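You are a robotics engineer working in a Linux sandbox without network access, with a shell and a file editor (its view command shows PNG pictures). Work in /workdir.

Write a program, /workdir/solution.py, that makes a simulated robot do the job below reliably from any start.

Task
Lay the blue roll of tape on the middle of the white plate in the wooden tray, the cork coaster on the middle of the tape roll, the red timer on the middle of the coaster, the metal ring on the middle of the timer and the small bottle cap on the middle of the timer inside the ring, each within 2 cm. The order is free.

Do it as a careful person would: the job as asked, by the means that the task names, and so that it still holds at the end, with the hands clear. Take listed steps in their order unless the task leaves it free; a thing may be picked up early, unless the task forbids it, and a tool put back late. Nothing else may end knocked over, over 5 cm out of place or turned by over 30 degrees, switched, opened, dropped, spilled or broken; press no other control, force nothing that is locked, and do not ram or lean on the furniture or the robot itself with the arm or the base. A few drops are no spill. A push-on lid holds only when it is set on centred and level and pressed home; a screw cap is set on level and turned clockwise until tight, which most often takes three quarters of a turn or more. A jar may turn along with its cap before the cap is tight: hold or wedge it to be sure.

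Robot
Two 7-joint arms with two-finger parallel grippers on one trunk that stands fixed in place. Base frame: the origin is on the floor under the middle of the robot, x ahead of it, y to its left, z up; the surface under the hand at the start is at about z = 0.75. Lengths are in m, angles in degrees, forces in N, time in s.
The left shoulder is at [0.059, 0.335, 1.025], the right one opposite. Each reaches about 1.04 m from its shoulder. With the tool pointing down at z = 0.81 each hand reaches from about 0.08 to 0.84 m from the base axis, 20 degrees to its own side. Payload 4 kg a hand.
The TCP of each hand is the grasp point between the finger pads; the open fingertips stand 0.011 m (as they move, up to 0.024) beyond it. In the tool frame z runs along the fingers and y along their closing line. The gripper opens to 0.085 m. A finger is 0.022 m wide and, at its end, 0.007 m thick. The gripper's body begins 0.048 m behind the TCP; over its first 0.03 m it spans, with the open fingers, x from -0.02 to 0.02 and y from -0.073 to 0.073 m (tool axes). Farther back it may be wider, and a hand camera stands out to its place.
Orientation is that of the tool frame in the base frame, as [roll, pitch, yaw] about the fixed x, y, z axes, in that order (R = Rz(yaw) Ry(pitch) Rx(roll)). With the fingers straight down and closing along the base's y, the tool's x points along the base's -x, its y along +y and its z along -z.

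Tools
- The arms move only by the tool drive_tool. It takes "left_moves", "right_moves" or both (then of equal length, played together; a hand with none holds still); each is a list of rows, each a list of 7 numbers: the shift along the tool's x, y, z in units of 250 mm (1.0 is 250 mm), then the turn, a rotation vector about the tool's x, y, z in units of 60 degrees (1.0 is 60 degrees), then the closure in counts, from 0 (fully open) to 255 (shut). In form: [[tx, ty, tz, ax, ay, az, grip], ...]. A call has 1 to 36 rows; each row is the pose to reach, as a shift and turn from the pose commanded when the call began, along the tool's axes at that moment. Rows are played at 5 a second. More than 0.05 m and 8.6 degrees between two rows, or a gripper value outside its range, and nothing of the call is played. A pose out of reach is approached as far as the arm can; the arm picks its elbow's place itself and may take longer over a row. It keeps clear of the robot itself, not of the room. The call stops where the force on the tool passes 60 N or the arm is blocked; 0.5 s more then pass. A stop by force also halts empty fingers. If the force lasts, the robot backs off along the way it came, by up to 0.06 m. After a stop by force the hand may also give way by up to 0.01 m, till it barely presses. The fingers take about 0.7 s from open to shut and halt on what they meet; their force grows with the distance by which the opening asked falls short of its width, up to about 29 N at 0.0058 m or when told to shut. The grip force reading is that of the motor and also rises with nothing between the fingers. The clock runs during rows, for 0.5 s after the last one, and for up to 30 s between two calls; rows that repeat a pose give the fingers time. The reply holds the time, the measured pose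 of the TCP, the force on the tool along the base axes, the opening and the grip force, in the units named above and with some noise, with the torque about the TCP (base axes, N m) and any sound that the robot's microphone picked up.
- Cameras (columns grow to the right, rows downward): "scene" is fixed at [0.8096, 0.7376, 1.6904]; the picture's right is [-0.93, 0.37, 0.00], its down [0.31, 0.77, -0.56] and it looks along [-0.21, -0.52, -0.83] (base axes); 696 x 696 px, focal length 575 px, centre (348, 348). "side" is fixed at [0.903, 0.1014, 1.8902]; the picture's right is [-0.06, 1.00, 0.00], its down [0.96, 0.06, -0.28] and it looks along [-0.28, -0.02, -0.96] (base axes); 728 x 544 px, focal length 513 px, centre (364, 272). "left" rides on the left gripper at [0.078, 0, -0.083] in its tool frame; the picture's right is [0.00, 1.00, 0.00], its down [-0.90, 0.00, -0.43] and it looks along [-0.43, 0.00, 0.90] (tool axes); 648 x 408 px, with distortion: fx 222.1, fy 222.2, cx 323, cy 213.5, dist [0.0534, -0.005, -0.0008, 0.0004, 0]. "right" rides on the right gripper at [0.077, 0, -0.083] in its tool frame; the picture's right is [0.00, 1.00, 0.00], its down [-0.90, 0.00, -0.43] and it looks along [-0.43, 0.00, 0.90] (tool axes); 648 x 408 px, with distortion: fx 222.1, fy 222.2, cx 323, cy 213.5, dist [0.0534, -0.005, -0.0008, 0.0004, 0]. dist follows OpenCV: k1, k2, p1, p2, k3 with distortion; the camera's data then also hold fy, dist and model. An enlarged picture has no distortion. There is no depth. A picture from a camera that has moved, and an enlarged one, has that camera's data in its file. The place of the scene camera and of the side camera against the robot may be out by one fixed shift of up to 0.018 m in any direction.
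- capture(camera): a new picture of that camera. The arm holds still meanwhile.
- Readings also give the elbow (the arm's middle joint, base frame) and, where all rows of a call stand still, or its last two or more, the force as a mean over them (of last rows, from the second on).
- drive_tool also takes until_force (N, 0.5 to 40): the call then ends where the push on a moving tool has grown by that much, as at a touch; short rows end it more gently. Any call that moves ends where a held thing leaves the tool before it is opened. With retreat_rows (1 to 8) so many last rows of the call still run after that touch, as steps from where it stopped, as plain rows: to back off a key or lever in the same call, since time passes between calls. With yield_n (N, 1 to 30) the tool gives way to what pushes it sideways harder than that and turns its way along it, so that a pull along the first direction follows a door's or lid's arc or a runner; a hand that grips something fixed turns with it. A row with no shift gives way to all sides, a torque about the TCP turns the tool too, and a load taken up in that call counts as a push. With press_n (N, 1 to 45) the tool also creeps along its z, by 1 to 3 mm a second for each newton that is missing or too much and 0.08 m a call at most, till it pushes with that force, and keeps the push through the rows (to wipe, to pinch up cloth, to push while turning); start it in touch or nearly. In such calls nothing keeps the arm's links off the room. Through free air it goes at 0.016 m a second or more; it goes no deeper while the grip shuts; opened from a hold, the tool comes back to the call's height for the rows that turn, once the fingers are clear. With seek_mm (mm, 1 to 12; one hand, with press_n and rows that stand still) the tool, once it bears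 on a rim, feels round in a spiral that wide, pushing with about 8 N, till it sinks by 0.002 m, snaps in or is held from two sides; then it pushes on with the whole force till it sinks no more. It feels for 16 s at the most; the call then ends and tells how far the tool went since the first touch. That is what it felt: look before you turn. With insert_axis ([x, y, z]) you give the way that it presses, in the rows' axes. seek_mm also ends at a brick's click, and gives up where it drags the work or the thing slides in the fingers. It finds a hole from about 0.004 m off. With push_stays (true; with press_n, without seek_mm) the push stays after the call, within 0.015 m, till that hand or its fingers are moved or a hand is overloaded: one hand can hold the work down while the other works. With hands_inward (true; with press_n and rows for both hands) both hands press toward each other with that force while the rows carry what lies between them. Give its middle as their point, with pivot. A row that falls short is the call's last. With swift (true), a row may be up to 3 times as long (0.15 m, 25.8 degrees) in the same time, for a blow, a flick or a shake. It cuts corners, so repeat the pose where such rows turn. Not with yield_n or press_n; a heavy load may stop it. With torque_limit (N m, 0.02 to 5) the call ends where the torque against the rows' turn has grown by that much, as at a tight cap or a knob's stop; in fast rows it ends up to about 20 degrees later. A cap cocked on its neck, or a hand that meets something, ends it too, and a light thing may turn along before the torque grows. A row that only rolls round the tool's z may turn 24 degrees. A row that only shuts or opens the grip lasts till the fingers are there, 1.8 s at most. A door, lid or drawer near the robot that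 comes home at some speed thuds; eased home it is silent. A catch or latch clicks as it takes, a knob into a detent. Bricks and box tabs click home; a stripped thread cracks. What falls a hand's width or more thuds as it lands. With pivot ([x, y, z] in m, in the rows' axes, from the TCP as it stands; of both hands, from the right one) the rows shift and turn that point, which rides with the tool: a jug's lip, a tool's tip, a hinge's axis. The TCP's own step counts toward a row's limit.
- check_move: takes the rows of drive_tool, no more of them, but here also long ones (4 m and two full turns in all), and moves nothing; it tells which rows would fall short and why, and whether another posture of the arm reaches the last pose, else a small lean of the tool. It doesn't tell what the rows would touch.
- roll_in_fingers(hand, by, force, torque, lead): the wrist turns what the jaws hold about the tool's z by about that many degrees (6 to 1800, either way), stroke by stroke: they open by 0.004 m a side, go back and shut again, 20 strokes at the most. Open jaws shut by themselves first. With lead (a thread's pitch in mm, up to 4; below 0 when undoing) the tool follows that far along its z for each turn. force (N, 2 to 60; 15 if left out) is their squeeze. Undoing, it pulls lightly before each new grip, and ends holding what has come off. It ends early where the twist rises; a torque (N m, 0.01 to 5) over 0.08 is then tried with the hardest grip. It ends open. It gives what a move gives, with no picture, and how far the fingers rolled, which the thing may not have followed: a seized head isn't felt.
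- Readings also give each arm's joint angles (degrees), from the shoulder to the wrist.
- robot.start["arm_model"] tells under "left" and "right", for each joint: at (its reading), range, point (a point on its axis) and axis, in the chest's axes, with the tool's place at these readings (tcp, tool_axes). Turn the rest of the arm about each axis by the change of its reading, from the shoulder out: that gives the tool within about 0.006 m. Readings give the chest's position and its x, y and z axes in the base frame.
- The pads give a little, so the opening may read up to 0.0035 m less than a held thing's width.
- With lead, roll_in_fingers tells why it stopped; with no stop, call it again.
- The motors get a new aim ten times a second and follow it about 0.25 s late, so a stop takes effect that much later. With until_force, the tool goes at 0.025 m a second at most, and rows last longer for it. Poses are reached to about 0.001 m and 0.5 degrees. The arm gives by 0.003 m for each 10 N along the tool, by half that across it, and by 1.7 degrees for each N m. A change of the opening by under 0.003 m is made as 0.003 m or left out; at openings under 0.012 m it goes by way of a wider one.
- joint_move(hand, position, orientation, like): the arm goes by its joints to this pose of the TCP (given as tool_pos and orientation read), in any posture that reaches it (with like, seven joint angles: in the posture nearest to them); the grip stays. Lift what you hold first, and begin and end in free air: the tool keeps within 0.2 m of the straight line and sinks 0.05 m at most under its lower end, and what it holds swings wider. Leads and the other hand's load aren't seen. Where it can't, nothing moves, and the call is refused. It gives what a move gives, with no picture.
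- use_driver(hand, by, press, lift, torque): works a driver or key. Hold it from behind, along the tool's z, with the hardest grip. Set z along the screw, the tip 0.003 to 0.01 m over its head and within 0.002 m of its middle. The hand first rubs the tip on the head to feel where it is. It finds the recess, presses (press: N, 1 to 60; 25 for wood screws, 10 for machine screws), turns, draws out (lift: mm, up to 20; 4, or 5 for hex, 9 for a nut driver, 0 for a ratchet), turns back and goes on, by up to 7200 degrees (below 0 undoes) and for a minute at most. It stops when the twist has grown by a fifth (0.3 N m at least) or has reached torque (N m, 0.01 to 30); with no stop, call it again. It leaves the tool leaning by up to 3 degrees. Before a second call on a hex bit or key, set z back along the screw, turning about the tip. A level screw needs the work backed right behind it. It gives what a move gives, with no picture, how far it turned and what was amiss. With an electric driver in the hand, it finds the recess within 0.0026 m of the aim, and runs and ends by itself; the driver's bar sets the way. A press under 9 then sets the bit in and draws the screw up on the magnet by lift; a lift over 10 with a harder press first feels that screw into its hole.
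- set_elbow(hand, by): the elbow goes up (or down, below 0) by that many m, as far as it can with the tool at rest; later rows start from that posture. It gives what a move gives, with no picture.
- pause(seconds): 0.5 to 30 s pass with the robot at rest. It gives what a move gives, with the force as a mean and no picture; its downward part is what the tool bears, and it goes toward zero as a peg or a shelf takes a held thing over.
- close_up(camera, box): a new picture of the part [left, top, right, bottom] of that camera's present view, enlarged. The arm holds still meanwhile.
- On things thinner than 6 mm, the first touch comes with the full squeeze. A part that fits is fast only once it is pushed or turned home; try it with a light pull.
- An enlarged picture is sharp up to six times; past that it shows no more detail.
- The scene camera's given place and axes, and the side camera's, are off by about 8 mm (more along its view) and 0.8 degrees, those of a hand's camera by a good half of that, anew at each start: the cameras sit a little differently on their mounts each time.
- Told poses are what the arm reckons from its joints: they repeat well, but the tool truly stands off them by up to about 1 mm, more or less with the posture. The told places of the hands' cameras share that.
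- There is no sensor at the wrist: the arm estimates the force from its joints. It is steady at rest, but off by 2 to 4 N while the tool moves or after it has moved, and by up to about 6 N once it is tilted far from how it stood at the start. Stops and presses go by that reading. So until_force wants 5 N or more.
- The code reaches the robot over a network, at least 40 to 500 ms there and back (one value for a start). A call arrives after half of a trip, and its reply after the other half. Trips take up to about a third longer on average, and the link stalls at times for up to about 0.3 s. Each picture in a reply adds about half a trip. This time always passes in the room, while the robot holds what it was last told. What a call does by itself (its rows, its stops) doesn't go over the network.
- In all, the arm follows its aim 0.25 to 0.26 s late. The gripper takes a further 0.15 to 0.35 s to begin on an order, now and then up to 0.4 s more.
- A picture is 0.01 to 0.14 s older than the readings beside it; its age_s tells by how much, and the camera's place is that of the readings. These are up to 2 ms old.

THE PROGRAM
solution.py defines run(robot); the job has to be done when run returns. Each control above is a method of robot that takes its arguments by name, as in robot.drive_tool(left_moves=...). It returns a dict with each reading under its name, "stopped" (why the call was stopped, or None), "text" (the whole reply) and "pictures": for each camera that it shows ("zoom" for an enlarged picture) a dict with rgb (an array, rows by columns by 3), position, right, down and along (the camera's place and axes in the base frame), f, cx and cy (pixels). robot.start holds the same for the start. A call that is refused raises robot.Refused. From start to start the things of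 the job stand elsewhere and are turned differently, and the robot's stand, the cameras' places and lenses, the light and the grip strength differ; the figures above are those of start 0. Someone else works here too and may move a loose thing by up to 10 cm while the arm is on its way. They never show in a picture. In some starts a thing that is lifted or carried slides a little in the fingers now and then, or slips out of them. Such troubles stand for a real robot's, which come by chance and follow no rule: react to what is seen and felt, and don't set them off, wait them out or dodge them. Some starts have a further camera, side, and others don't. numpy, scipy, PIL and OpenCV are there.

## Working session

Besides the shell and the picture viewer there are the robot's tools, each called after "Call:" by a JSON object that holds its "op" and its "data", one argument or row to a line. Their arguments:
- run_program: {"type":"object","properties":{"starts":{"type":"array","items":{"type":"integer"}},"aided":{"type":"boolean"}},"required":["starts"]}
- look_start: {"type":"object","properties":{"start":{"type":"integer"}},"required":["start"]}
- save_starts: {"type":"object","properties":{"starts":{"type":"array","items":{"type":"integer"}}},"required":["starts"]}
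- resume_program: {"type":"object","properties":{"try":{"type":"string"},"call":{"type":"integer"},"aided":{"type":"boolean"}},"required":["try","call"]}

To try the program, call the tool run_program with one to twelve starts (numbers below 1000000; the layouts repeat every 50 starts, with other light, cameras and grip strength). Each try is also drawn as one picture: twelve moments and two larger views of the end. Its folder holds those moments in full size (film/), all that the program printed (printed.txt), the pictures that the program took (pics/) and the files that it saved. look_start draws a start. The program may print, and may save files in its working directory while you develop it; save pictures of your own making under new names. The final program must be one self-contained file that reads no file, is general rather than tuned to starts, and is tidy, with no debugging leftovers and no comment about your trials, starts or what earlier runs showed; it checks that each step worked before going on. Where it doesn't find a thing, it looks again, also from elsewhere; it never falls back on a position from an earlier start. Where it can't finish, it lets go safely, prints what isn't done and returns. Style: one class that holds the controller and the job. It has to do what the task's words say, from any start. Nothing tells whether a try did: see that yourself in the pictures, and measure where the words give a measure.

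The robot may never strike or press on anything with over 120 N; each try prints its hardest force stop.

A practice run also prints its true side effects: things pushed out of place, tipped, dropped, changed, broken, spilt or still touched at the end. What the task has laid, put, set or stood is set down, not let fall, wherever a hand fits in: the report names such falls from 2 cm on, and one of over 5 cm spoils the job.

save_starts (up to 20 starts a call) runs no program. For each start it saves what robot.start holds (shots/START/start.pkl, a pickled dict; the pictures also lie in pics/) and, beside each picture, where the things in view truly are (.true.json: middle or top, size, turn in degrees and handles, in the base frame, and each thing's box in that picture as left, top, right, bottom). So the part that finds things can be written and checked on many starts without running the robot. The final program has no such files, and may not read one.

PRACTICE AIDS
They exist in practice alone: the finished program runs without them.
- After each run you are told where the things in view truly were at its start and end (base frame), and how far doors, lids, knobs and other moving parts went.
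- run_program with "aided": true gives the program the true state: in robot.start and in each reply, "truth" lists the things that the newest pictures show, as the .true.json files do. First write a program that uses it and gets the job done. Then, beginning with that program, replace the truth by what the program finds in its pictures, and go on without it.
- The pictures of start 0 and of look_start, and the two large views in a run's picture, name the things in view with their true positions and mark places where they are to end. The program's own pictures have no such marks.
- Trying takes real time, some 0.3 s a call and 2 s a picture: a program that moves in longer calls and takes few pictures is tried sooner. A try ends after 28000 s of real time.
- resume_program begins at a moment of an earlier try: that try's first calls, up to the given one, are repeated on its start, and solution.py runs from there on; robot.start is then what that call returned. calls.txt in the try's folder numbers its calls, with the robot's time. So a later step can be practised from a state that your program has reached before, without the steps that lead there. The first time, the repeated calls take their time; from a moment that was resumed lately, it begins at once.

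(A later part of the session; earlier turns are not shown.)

Call:
{"op": "run_program", "data": {
  "starts": [256,175,176,177,178,179,180,181,182,183,184,185],
  "aided": false
}}

```text
start 256: the program ran to its end; ended at 413 s after 205 calls; force stops 0; side effects: none; picture: runs/040_start256/film.png
truly, at the start (base frame, m): masking tape middle [0.48, 0.462, 0.762], turned -69.0 degrees; side plate top [0.73, -0.08, 0.765], turned -90.0 degrees; coaster middle [0.464, -0.425, 0.753], turned -122.0 degrees; kitchen timer middle [0.516, -0.289, 0.767], turned -94.0 degrees; coaster top [0.464, -0.425, 0.756], turned -122.0 degrees; napkin ring middle [0.434, 0.234, 0.764], turned 39.0 degrees; dial middle [0.516, -0.289, 0.798], turned to 0.0 degrees (shut 0.0, open 355.0); lid middle [0.77, 0.27, 0.756], turned -90.0 degrees; side plate middle [0.73, -0.08, 0.769], turned -90.0 degrees; wooden tray middle [0.73, -0.08, 0.781], turned -90.0 degrees
truly, at the end (base frame, m): masking tape middle [0.73, -0.08, 0.778], turned -100.0 degrees; side plate top [0.73, -0.08, 0.765], turned -90.0 degrees; coaster middle [0.732, -0.079, 0.793], turned -129.0 degrees; kitchen timer middle [0.729, -0.08, 0.813], turned -77.0 degrees; coaster top [0.732, -0.079, 0.796], turned -129.0 degrees; napkin ring middle [0.729, -0.08, 0.872], turned 77.0 degrees; dial middle [0.729, -0.08, 0.844], turned to 0.5 degrees (shut 0.0, open 355.0); lid middle [0.728, -0.08, 0.865], turned -116.0 degrees
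truly, parts that move: dial turns from 0 (shut) to 355 (open) degrees: 0 at the start, 0 to 0.5 on the way, 0.5 at the end; box end flap turns from 0 (shut) to 90 (open) degrees: 0 at the start, 0 to 0 on the way, 0 at the end
Setback: the timer is not in the fingers
The stack is complete.

start 175: the program ran to its end; ended at 346 s after 166 calls; force stops 0; side effects: none; picture: runs/040_start175/film.png
truly, at the start (base frame, m): masking tape middle [0.677, 0.572, 0.762], turned -87.0 degrees; side plate top [0.78, 0.084, 0.765], turned -90.0 degrees; coaster middle [0.491, -0.133, 0.753], turned 34.0 degrees; kitchen timer middle [0.761, -0.476, 0.767], turned 0.0 degrees; coaster top [0.491, -0.133, 0.756], turned 34.0 degrees; napkin ring middle [0.476, 0.561, 0.764], turned -89.0 degrees; dial middle [0.761, -0.476, 0.798], turned to 0.0 degrees (shut 0.0, open 355.0); lid middle [0.82, 0.434, 0.756], turned -90.0 degrees; side plate middle [0.78, 0.084, 0.769], turned -90.0 degrees; wooden tray middle [0.78, 0.084, 0.781], turned -90.0 degrees
truly, at the end (base frame, m): masking tape middle [0.779, 0.085, 0.778], turned -111.0 degrees; side plate top [0.78, 0.084, 0.765], turned -90.0 degrees; coaster middle [0.778, 0.084, 0.793], turned 31.0 degrees; kitchen timer middle [0.778, 0.084, 0.813], turned 40.0 degrees; coaster top [0.778, 0.084, 0.796], turned 31.0 degrees; napkin ring middle [0.774, 0.085, 0.872], turned -124.0 degrees; dial middle [0.778, 0.084, 0.844], turned to 0.3 degrees (shut 0.0, open 355.0); lid middle [0.777, 0.084, 0.865], turned -117.0 degrees
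truly, parts that move: dial turns from 0 (shut) to 355 (open) degrees: 0 at the start, 0 to 0.3 on the way, 0.3 at the end; tuck tab turns from 0 (shut) to 80 (open) degrees: 3.1 at the start, 3.1 to 3.1 on the way, 3.1 at the end; box end flap turns from 0 (shut) to 90 (open) degrees: 0 at the start, 0 to 0 on the way, 0 at the end
The stack is complete.

start 176: the program ran to its end; ended at 325 s after 163 calls; force stops 0; side effects: none; picture: runs/040_start176/film.png
truly, at the start (base frame, m): masking tape middle [0.553, 0.349, 0.762], turned 53.0 degrees; side plate top [0.68, -0.088, 0.765], turned -90.0 degrees; coaster middle [0.436, -0.034, 0.753], turned -153.0 degrees; kitchen timer middle [0.351, -0.423, 0.767], turned -16.0 degrees; coaster top [0.436, -0.034, 0.756], turned -153.0 degrees; napkin ring middle [0.352, 0.121, 0.764], turned -72.0 degrees; dial middle [0.351, -0.423, 0.798], turned to 0.0 degrees (shut 0.0, open 355.0); lid middle [0.72, 0.262, 0.756], turned -90.0 degrees; side plate middle [0.68, -0.088, 0.769], turned -90.0 degrees; wooden tray middle [0.68, -0.088, 0.781], turned -90.0 degrees; marker pen middle [0.767, -0.503, 0.759], turned -110.0 degrees; marker cap middle [0.816, -0.519, 0.758], turned -110.0 degrees
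truly, at the end (base frame, m): masking tape middle [0.681, -0.088, 0.778], turned 20.0 degrees; side plate top [0.68, -0.088, 0.765], turned -90.0 degrees; coaster middle [0.681, -0.088, 0.793], turned -156.0 degrees; kitchen timer middle [0.682, -0.088, 0.813], turned 52.0 degrees; coaster top [0.681, -0.088, 0.796], turned -156.0 degrees; napkin ring middle [0.682, -0.087, 0.872], turned -10.0 degrees; dial middle [0.682, -0.088, 0.844], turned to 0.0 degrees (shut 0.0, open 355.0); lid middle [0.682, -0.087, 0.865], turned -117.0 degrees
truly, parts that move: dial turns from 0 (shut) to 355 (open) degrees: 0 at the start, 0 to 0.4 on the way, 0 at the end; box end flap turns from 0 (shut) to 90 (open) degrees: 0 at the start, 0 to 0 on the way, 0 at the end
The stack is complete.

start 177: the program ran to its end; ended at 329 s after 162 calls; force stops 0; side effects: none; picture: runs/040_start177/film.png
truly, at the start (base frame, m): masking tape middle [0.668, 0.379, 0.762], turned 3.0 degrees; side plate top [0.73, 0.003, 0.765], turned -90.0 degrees; coaster middle [0.498, -0.125, 0.753], turned -13.0 degrees; kitchen timer middle [0.643, -0.514, 0.767], turned 75.0 degrees; coaster top [0.498, -0.125, 0.756], turned -13.0 degrees; napkin ring middle [0.522, 0.187, 0.764], turned 137.0 degrees; dial middle [0.643, -0.514, 0.798], turned to 0.0 degrees (shut 0.0, open 355.0); lid middle [0.77, 0.353, 0.756], turned -90.0 degrees; side plate middle [0.73, 0.003, 0.769], turned -90.0 degrees; wooden tray middle [0.73, 0.003, 0.781], turned -90.0 degrees; marker pen middle [0.817, -0.453, 0.759], turned -110.0 degrees; marker cap middle [0.866, -0.469, 0.758], turned -110.0 degrees
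truly, at the end (base frame, m): masking tape middle [0.73, 0.004, 0.778], turned -26.0 degrees; side plate top [0.73, 0.003, 0.765], turned -90.0 degrees; coaster middle [0.73, 0.004, 0.793], turned -1.0 degrees; kitchen timer middle [0.727, 0.002, 0.813], turned 120.0 degrees; coaster top [0.73, 0.004, 0.796], turned -1.0 degrees; napkin ring middle [0.724, 0.003, 0.872], turned 129.0 degrees; dial middle [0.727, 0.002, 0.844], turned to 0.3 degrees (shut 0.0, open 355.0); lid middle [0.726, 0.002, 0.865], turned -118.0 degrees
truly, parts that move: dial turns from 0 (shut) to 355 (open) degrees: 0 at the start, 0 to 0.3 on the way, 0.3 at the end; box end flap turns from 0 (shut) to 90 (open) degrees: 0 at the start, 0 to 0 on the way, 0 at the end
The stack is complete.

start 178: the program ran to its end; ended at 327 s after 164 calls; force stops 0; side effects: none; picture: runs/040_start178/film.png
truly, at the start (base frame, m): masking tape middle [0.72, 0.601, 0.762], turned -73.0 degrees; side plate top [0.78, 0.109, 0.765], turned -90.0 degrees; coaster middle [0.536, 0.144, 0.753], turned 45.0 degrees; kitchen timer middle [0.886, -0.248, 0.767], turned -41.0 degrees; coaster top [0.536, 0.144, 0.756], turned 45.0 degrees; napkin ring middle [0.432, 0.354, 0.764], turned -142.0 degrees; dial middle [0.886, -0.248, 0.798], turned to 0.0 degrees (shut 0.0, open 355.0); lid middle [0.82, 0.459, 0.756], turned -90.0 degrees
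truly, at the end (base frame, m): masking tape middle [0.78, 0.109, 0.778], turned -111.0 degrees; side plate top [0.78, 0.109, 0.765], turned -90.0 degrees; coaster middle [0.778, 0.109, 0.793], turned 50.0 degrees; kitchen timer middle [0.777, 0.108, 0.813], turned -14.0 degrees; coaster top [0.778, 0.109, 0.796], turned 50.0 degrees; napkin ring middle [0.775, 0.109, 0.872], turned -102.0 degrees; dial middle [0.777, 0.108, 0.844], turned to 0.0 degrees (shut 0.0, open 355.0); lid middle [0.776, 0.109, 0.865], turned -117.0 degrees
truly, parts that move: dial turns from 0 (shut) to 355 (open) degrees: 0 at the start, 0 to 0 on the way, 0 at the end; box end flap turns from 0 (shut) to 90 (open) degrees: 0 at the start, 0 to 0 on the way, 0 at the end
The stack is complete.

start 179: the program ran to its end; ended at 334 s after 159 calls; force stops 0; side effects: none; picture: runs/040_start179/film.png
truly, at the start (base frame, m): masking tape middle [0.524, 0.627, 0.762], turned 112.0 degrees; side plate top [0.68, 0.13, 0.765], turned -90.0 degrees; coaster middle [0.383, -0.105, 0.753], turned 151.0 degrees; kitchen timer middle [0.596, -0.185, 0.767], turned 129.0 degrees; coaster top [0.383, -0.105, 0.756], turned 151.0 degrees; napkin ring middle [0.4, 0.484, 0.764], turned -99.0 degrees; dial middle [0.596, -0.185, 0.798], turned to 0.0 degrees (shut 0.0, open 355.0); lid middle [0.72, 0.48, 0.756], turned -90.0 degrees; side plate middle [0.68, 0.13, 0.769], turned -90.0 degrees; wooden tray middle [0.68, 0.13, 0.781], turned -90.0 degrees
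truly, at the end (base frame, m): masking tape middle [0.68, 0.131, 0.778], turned 64.0 degrees; side plate top [0.68, 0.13, 0.765], turned -90.0 degrees; coaster middle [0.68, 0.13, 0.793], turned 129.0 degrees; kitchen timer middle [0.68, 0.13, 0.813], turned 151.0 degrees; coaster top [0.68, 0.13, 0.796], turned 129.0 degrees; napkin ring middle [0.68, 0.13, 0.872], turned -81.0 degrees; dial middle [0.68, 0.13, 0.844], turned to 0.0 degrees (shut 0.0, open 355.0); lid middle [0.68, 0.13, 0.865], turned -121.0 degrees
truly, parts that move: dial turns from 0 (shut) to 355 (open) degrees: 0 at the start, 0 to 0 on the way, 0 at the end; box end flap turns from 0 (shut) to 90 (open) degrees: 0 at the start, 0 to 0 on the way, 0 at the end
The stack is complete.

start 180: the program ran to its end; ended at 315 s after 169 calls; force stops 0; side effects: none; picture: runs/040_start180/film.png
truly, at the start (base frame, m): masking tape middle [0.551, 0.37, 0.762], turned 29.0 degrees; side plate top [0.73, -0.005, 0.765], turned -90.0 degrees; coaster middle [0.409, -0.135, 0.753], turned -155.0 degrees; kitchen timer middle [0.671, -0.351, 0.767], turned -57.0 degrees; coaster top [0.409, -0.135, 0.756], turned -155.0 degrees; napkin ring middle [0.429, 0.238, 0.764], turned -139.0 degrees; dial middle [0.671, -0.351, 0.798], turned to 0.0 degrees (shut 0.0, open 355.0); lid middle [0.77, 0.345, 0.756], turned -90.0 degrees
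truly, at the end (base frame, m): masking tape middle [0.731, -0.004, 0.778], turned -10.0 degrees; side plate top [0.73, -0.005, 0.765], turned -90.0 degrees; coaster middle [0.731, -0.004, 0.793], turned -173.0 degrees; kitchen timer middle [0.729, -0.005, 0.813], turned -29.0 degrees; coaster top [0.731, -0.004, 0.796], turned -173.0 degrees; napkin ring middle [0.729, -0.004, 0.872], turned -92.0 degrees; dial middle [0.729, -0.005, 0.844], turned to 0.1 degrees (shut 0.0, open 355.0); lid middle [0.729, -0.004, 0.865], turned -118.0 degrees
truly, parts that move: dial turns from 0 (shut) to 355 (open) degrees: 0 at the start, 0 to 0.1 on the way, 0.1 at the end; box end flap turns from 0 (shut) to 90 (open) degrees: 0 at the start, 0 to 0 on the way, 0 at the end
The stack is complete.

start 181: the program ran to its end; ended at 471 s after 210 calls; force stops 0; side effects: none; picture: runs/040_start181/film.png
truly, at the start (base frame, m): masking tape middle [0.454, 0.336, 0.762], turned 10.0 degrees; side plate top [0.68, -0.086, 0.765], turned -90.0 degrees; coaster middle [0.404, -0.359, 0.753], turned 108.0 degrees; kitchen timer middle [0.686, -0.421, 0.767], turned -7.0 degrees; coaster top [0.404, -0.359, 0.756], turned 108.0 degrees; napkin ring middle [0.465, 0.149, 0.764], turned -54.0 degrees; dial middle [0.686, -0.421, 0.798], turned to 0.0 degrees (shut 0.0, open 355.0); lid middle [0.72, 0.264, 0.756], turned -90.0 degrees; side plate middle [0.68, -0.086, 0.769], turned -90.0 degrees; wooden tray middle [0.68, -0.086, 0.781], turned -90.0 degrees
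truly, at the end (base frame, m): masking tape middle [0.68, -0.085, 0.778], turned -6.0 degrees; side plate top [0.68, -0.086, 0.765], turned -90.0 degrees; coaster middle [0.68, -0.084, 0.793], turned 116.0 degrees; kitchen timer middle [0.681, -0.085, 0.813], turned 54.0 degrees; coaster top [0.68, -0.084, 0.796], turned 116.0 degrees; napkin ring middle [0.681, -0.085, 0.872], turned -34.0 degrees; dial middle [0.681, -0.085, 0.844], turned to 0.0 degrees (shut 0.0, open 355.0); lid middle [0.681, -0.085, 0.865], turned -117.0 degrees; marker pen middle [0.767, -0.503, 0.759], turned -110.0 degrees
truly, parts that move: dial turns from 0 (shut) to 355 (open) degrees: 0 at the start, 0 to 0.2 on the way, 0 at the end; box end flap turns from 0 (shut) to 90 (open) degrees: 0 at the start, 0 to 0 on the way, 0 at the end
Setback: the timer is not in the fingers
The stack is complete.

start 182: the program ran to its end; ended at 433 s after 195 calls; force stops 0; side effects: none; picture: runs/040_start182/film.png
truly, at the start (base frame, m): masking tape middle [0.811, 0.299, 0.762], turned 163.0 degrees; side plate top [0.73, -0.161, 0.765], turned -90.0 degrees; coaster middle [0.482, -0.453, 0.753], turned -60.0 degrees; kitchen timer middle [0.671, -0.524, 0.767], turned 48.0 degrees; coaster top [0.482, -0.453, 0.756], turned -60.0 degrees; napkin ring middle [0.382, 0.04, 0.764], turned -83.0 degrees; dial middle [0.671, -0.524, 0.798], turned to 0.0 degrees (shut 0.0, open 355.0); lid middle [0.77, 0.189, 0.756], turned -90.0 degrees; side plate middle [0.73, -0.161, 0.769], turned -90.0 degrees; wooden tray middle [0.73, -0.161, 0.781], turned -90.0 degrees
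truly, at the end (base frame, m): masking tape middle [0.73, -0.16, 0.778], turned 145.0 degrees; side plate top [0.73, -0.161, 0.765], turned -90.0 degrees; coaster middle [0.73, -0.161, 0.793], turned -64.0 degrees; kitchen timer middle [0.731, -0.16, 0.813], turned 78.0 degrees; coaster top [0.73, -0.161, 0.796], turned -64.0 degrees; napkin ring middle [0.73, -0.16, 0.872], turned -118.0 degrees; dial middle [0.731, -0.16, 0.844], turned to 0.4 degrees (shut 0.0, open 355.0); lid middle [0.731, -0.16, 0.865], turned -115.0 degrees
truly, parts that move: dial turns from 0 (shut) to 355 (open) degrees: 0 at the start, 0 to 0.5 on the way, 0.4 at the end; box end flap turns from 0 (shut) to 90 (open) degrees: 0 at the start, 0 to 0 on the way, 0 at the end; rear dust flap turns from 0 (shut) to 120 (open) degrees: 1.5 at the start, 1.5 to 1.5 on the way, 1.5 at the end
The stack is complete.

start 183: the program ran to its end; ended at 433 s after 208 calls; force stops 0; side effects: none; picture: runs/040_start183/film.png
truly, at the start (base frame, m): masking tape middle [0.556, 0.515, 0.762], turned -77.0 degrees; side plate top [0.73, -0.094, 0.765], turned -90.0 degrees; coaster middle [0.401, -0.215, 0.753], turned -132.0 degrees; kitchen timer middle [0.486, -0.48, 0.767], turned -41.0 degrees; coaster top [0.401, -0.215, 0.756], turned -132.0 degrees; napkin ring middle [0.393, 0.084, 0.764], turned 65.0 degrees; dial middle [0.486, -0.48, 0.798], turned to 0.0 degrees (shut 0.0, open 355.0); lid middle [0.77, 0.256, 0.756], turned -90.0 degrees; side plate middle [0.73, -0.094, 0.769], turned -90.0 degrees; wooden tray middle [0.73, -0.094, 0.781], turned -90.0 degrees; marker pen middle [0.817, -0.503, 0.759], turned -110.0 degrees
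truly, at the end (base frame, m): masking tape middle [0.729, -0.094, 0.778], turned -99.0 degrees; side plate top [0.73, -0.094, 0.765], turned -90.0 degrees; coaster middle [0.728, -0.095, 0.793], turned -149.0 degrees; kitchen timer middle [0.725, -0.096, 0.813], turned -7.0 degrees; coaster top [0.728, -0.095, 0.796], turned -149.0 degrees; napkin ring middle [0.725, -0.096, 0.872], turned 112.0 degrees; dial middle [0.725, -0.096, 0.844], turned to 0.2 degrees (shut 0.0, open 355.0); lid middle [0.725, -0.096, 0.865], turned -116.0 degrees
truly, parts that move: dial turns from 0 (shut) to 355 (open) degrees: 0 at the start, 0 to 0.3 on the way, 0.2 at the end; box end flap turns from 0 (shut) to 90 (open) degrees: 0 at the start, 0 to 0 on the way, 0 at the end
Setback: the tape is not in the fingers
The stack is complete.

start 184: the program ran to its end; ended at 584 s after 300 calls; force stops 0; side effects: none; picture: runs/040_start184/film.png
truly, at the start (base frame, m): masking tape middle [0.732, 0.499, 0.762], turned 7.0 degrees; side plate top [0.68, 0.044, 0.765], turned -90.0 degrees; coaster middle [0.407, -0.271, 0.753], turned 80.0 degrees; kitchen timer middle [0.503, -0.529, 0.767], turned 159.0 degrees; coaster top [0.407, -0.271, 0.756], turned 80.0 degrees; napkin ring middle [0.37, 0.245, 0.764], turned 99.0 degrees; dial middle [0.503, -0.529, 0.798], turned to 0.0 degrees (shut 0.0, open 355.0); lid middle [0.72, 0.394, 0.756], turned -90.0 degrees; side plate middle [0.68, 0.044, 0.769], turned -90.0 degrees; wooden tray middle [0.68, 0.044, 0.781], turned -90.0 degrees
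truly, at the end (base frame, m): masking tape middle [0.681, 0.044, 0.778], turned -32.0 degrees; side plate top [0.68, 0.044, 0.765], turned -90.0 degrees; coaster middle [0.681, 0.044, 0.793], turned 78.0 degrees; kitchen timer middle [0.677, 0.042, 0.813], turned -111.0 degrees; coaster top [0.681, 0.044, 0.796], turned 78.0 degrees; napkin ring middle [0.677, 0.042, 0.872], turned 168.0 degrees; dial middle [0.677, 0.042, 0.844], turned to 0.1 degrees (shut 0.0, open 355.0); lid middle [0.677, 0.042, 0.865], turned 116.0 degrees; marker pen middle [0.767, -0.503, 0.759], turned -110.0 degrees
truly, parts that move: dial turns from 0 (shut) to 355 (open) degrees: 0 at the start, 0 to 0.1 on the way, 0.1 at the end; tuck tab turns from 0 (shut) to 80 (open) degrees: 3.1 at the start, 3.1 to 3.1 on the way, 3.1 at the end; box end flap turns from 0 (shut) to 90 (open) degrees: 0 at the start, 0 to 0 on the way, 0 at the end
Setback: the timer is not in the fingers
Setback: the cap is not in the fingers
The stack is complete.

start 185: the program ran to its end; ended at 332 s after 165 calls; force stops 0; side effects: none; picture: runs/040_start185/film.png
truly, at the start (base frame, m): masking tape middle [0.719, 0.6, 0.762], turned -27.0 degrees; side plate top [0.78, 0.015, 0.765], turned -90.0 degrees; coaster middle [0.463, 0.065, 0.753], turned 170.0 degrees; kitchen timer middle [0.635, -0.276, 0.767], turned -11.0 degrees; coaster top [0.463, 0.065, 0.756], turned 170.0 degrees; napkin ring middle [0.487, 0.468, 0.764], turned 114.0 degrees; dial middle [0.635, -0.276, 0.798], turned to 0.0 degrees (shut 0.0, open 355.0); lid middle [0.82, 0.365, 0.756], turned -90.0 degrees; side plate middle [0.78, 0.015, 0.769], turned -90.0 degrees; wooden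 tray middle [0.78, 0.015, 0.781], turned -90.0 degrees
truly, at the end (base frame, m): masking tape middle [0.78, 0.016, 0.778], turned -72.0 degrees; side plate top [0.78, 0.015, 0.765], turned -90.0 degrees; coaster middle [0.781, 0.016, 0.793], turned 175.0 degrees; kitchen timer middle [0.78, 0.016, 0.813], turned -35.0 degrees; coaster top [0.781, 0.016, 0.796], turned 175.0 degrees; napkin ring middle [0.78, 0.017, 0.872], turned 104.0 degrees; dial middle [0.78, 0.016, 0.844], turned to 0.1 degrees (shut 0.0, open 355.0); lid middle [0.781, 0.016, 0.865], turned -117.0 degrees
truly, parts that move: dial turns from 0 (shut) to 355 (open) degrees: 0 at the start, 0 to 0.1 on the way, 0.1 at the end; box end flap turns from 0 (shut) to 90 (open) degrees: 0 at the start, 0 to 0 on the way, 0 at the end
The stack is complete.
```

View /workdir/runs/040_start184/film.png

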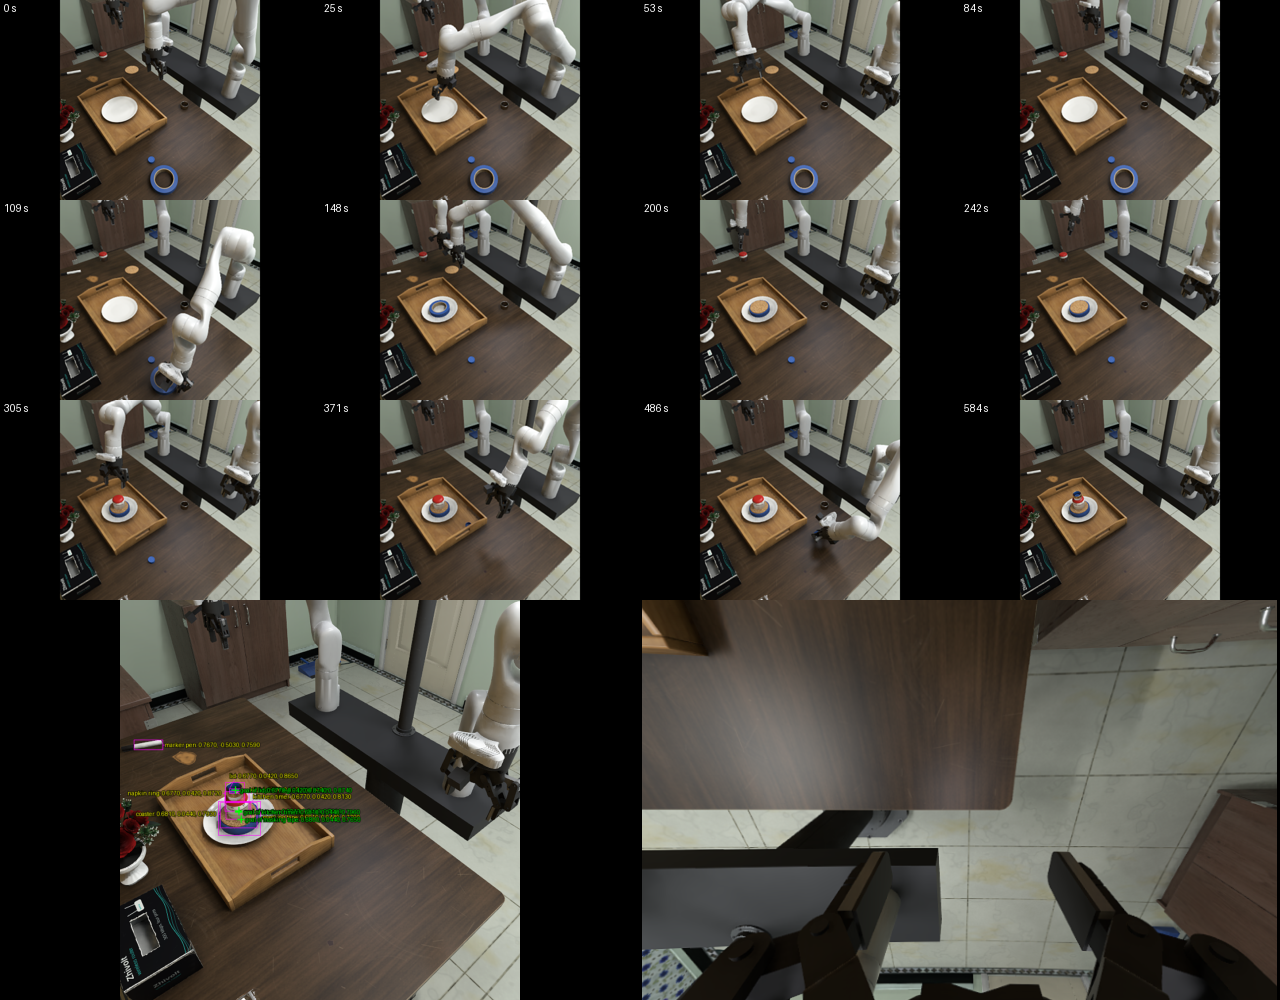

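```bash
cd /workdir && cmp solution.py runs/040_start184/solution.py && echo same; grep -n -i "truth\|open(\|pickle\|imwrite\|debug" solution.py; grep -n "print(" solution.py; grep -n "^class\|^import\|^from" solution.py; cat runs/040_start*/printed.txt | sort | uniq -c
```

```text
same
1412:            print('Setback:', trouble)
1416:            print('While letting go:', trouble)
1432:        print('Not done: ' + ', '.join(undone) if undone else 'The stack is complete.')
11:from collections import namedtuple
12:from contextlib import suppress
13:from itertools import product
15:import cv2
16:import numpy as np
17:from scipy.optimize import least_squares
18:from scipy.spatial.transform import Rotation
87:class Setback(Exception):
517:class Stacker:
      1 Setback: the cap is not in the fingers
      1 Setback: the tape is not in the fingers
      3 Setback: the timer is not in the fingers
     12 The stack is complete.
```

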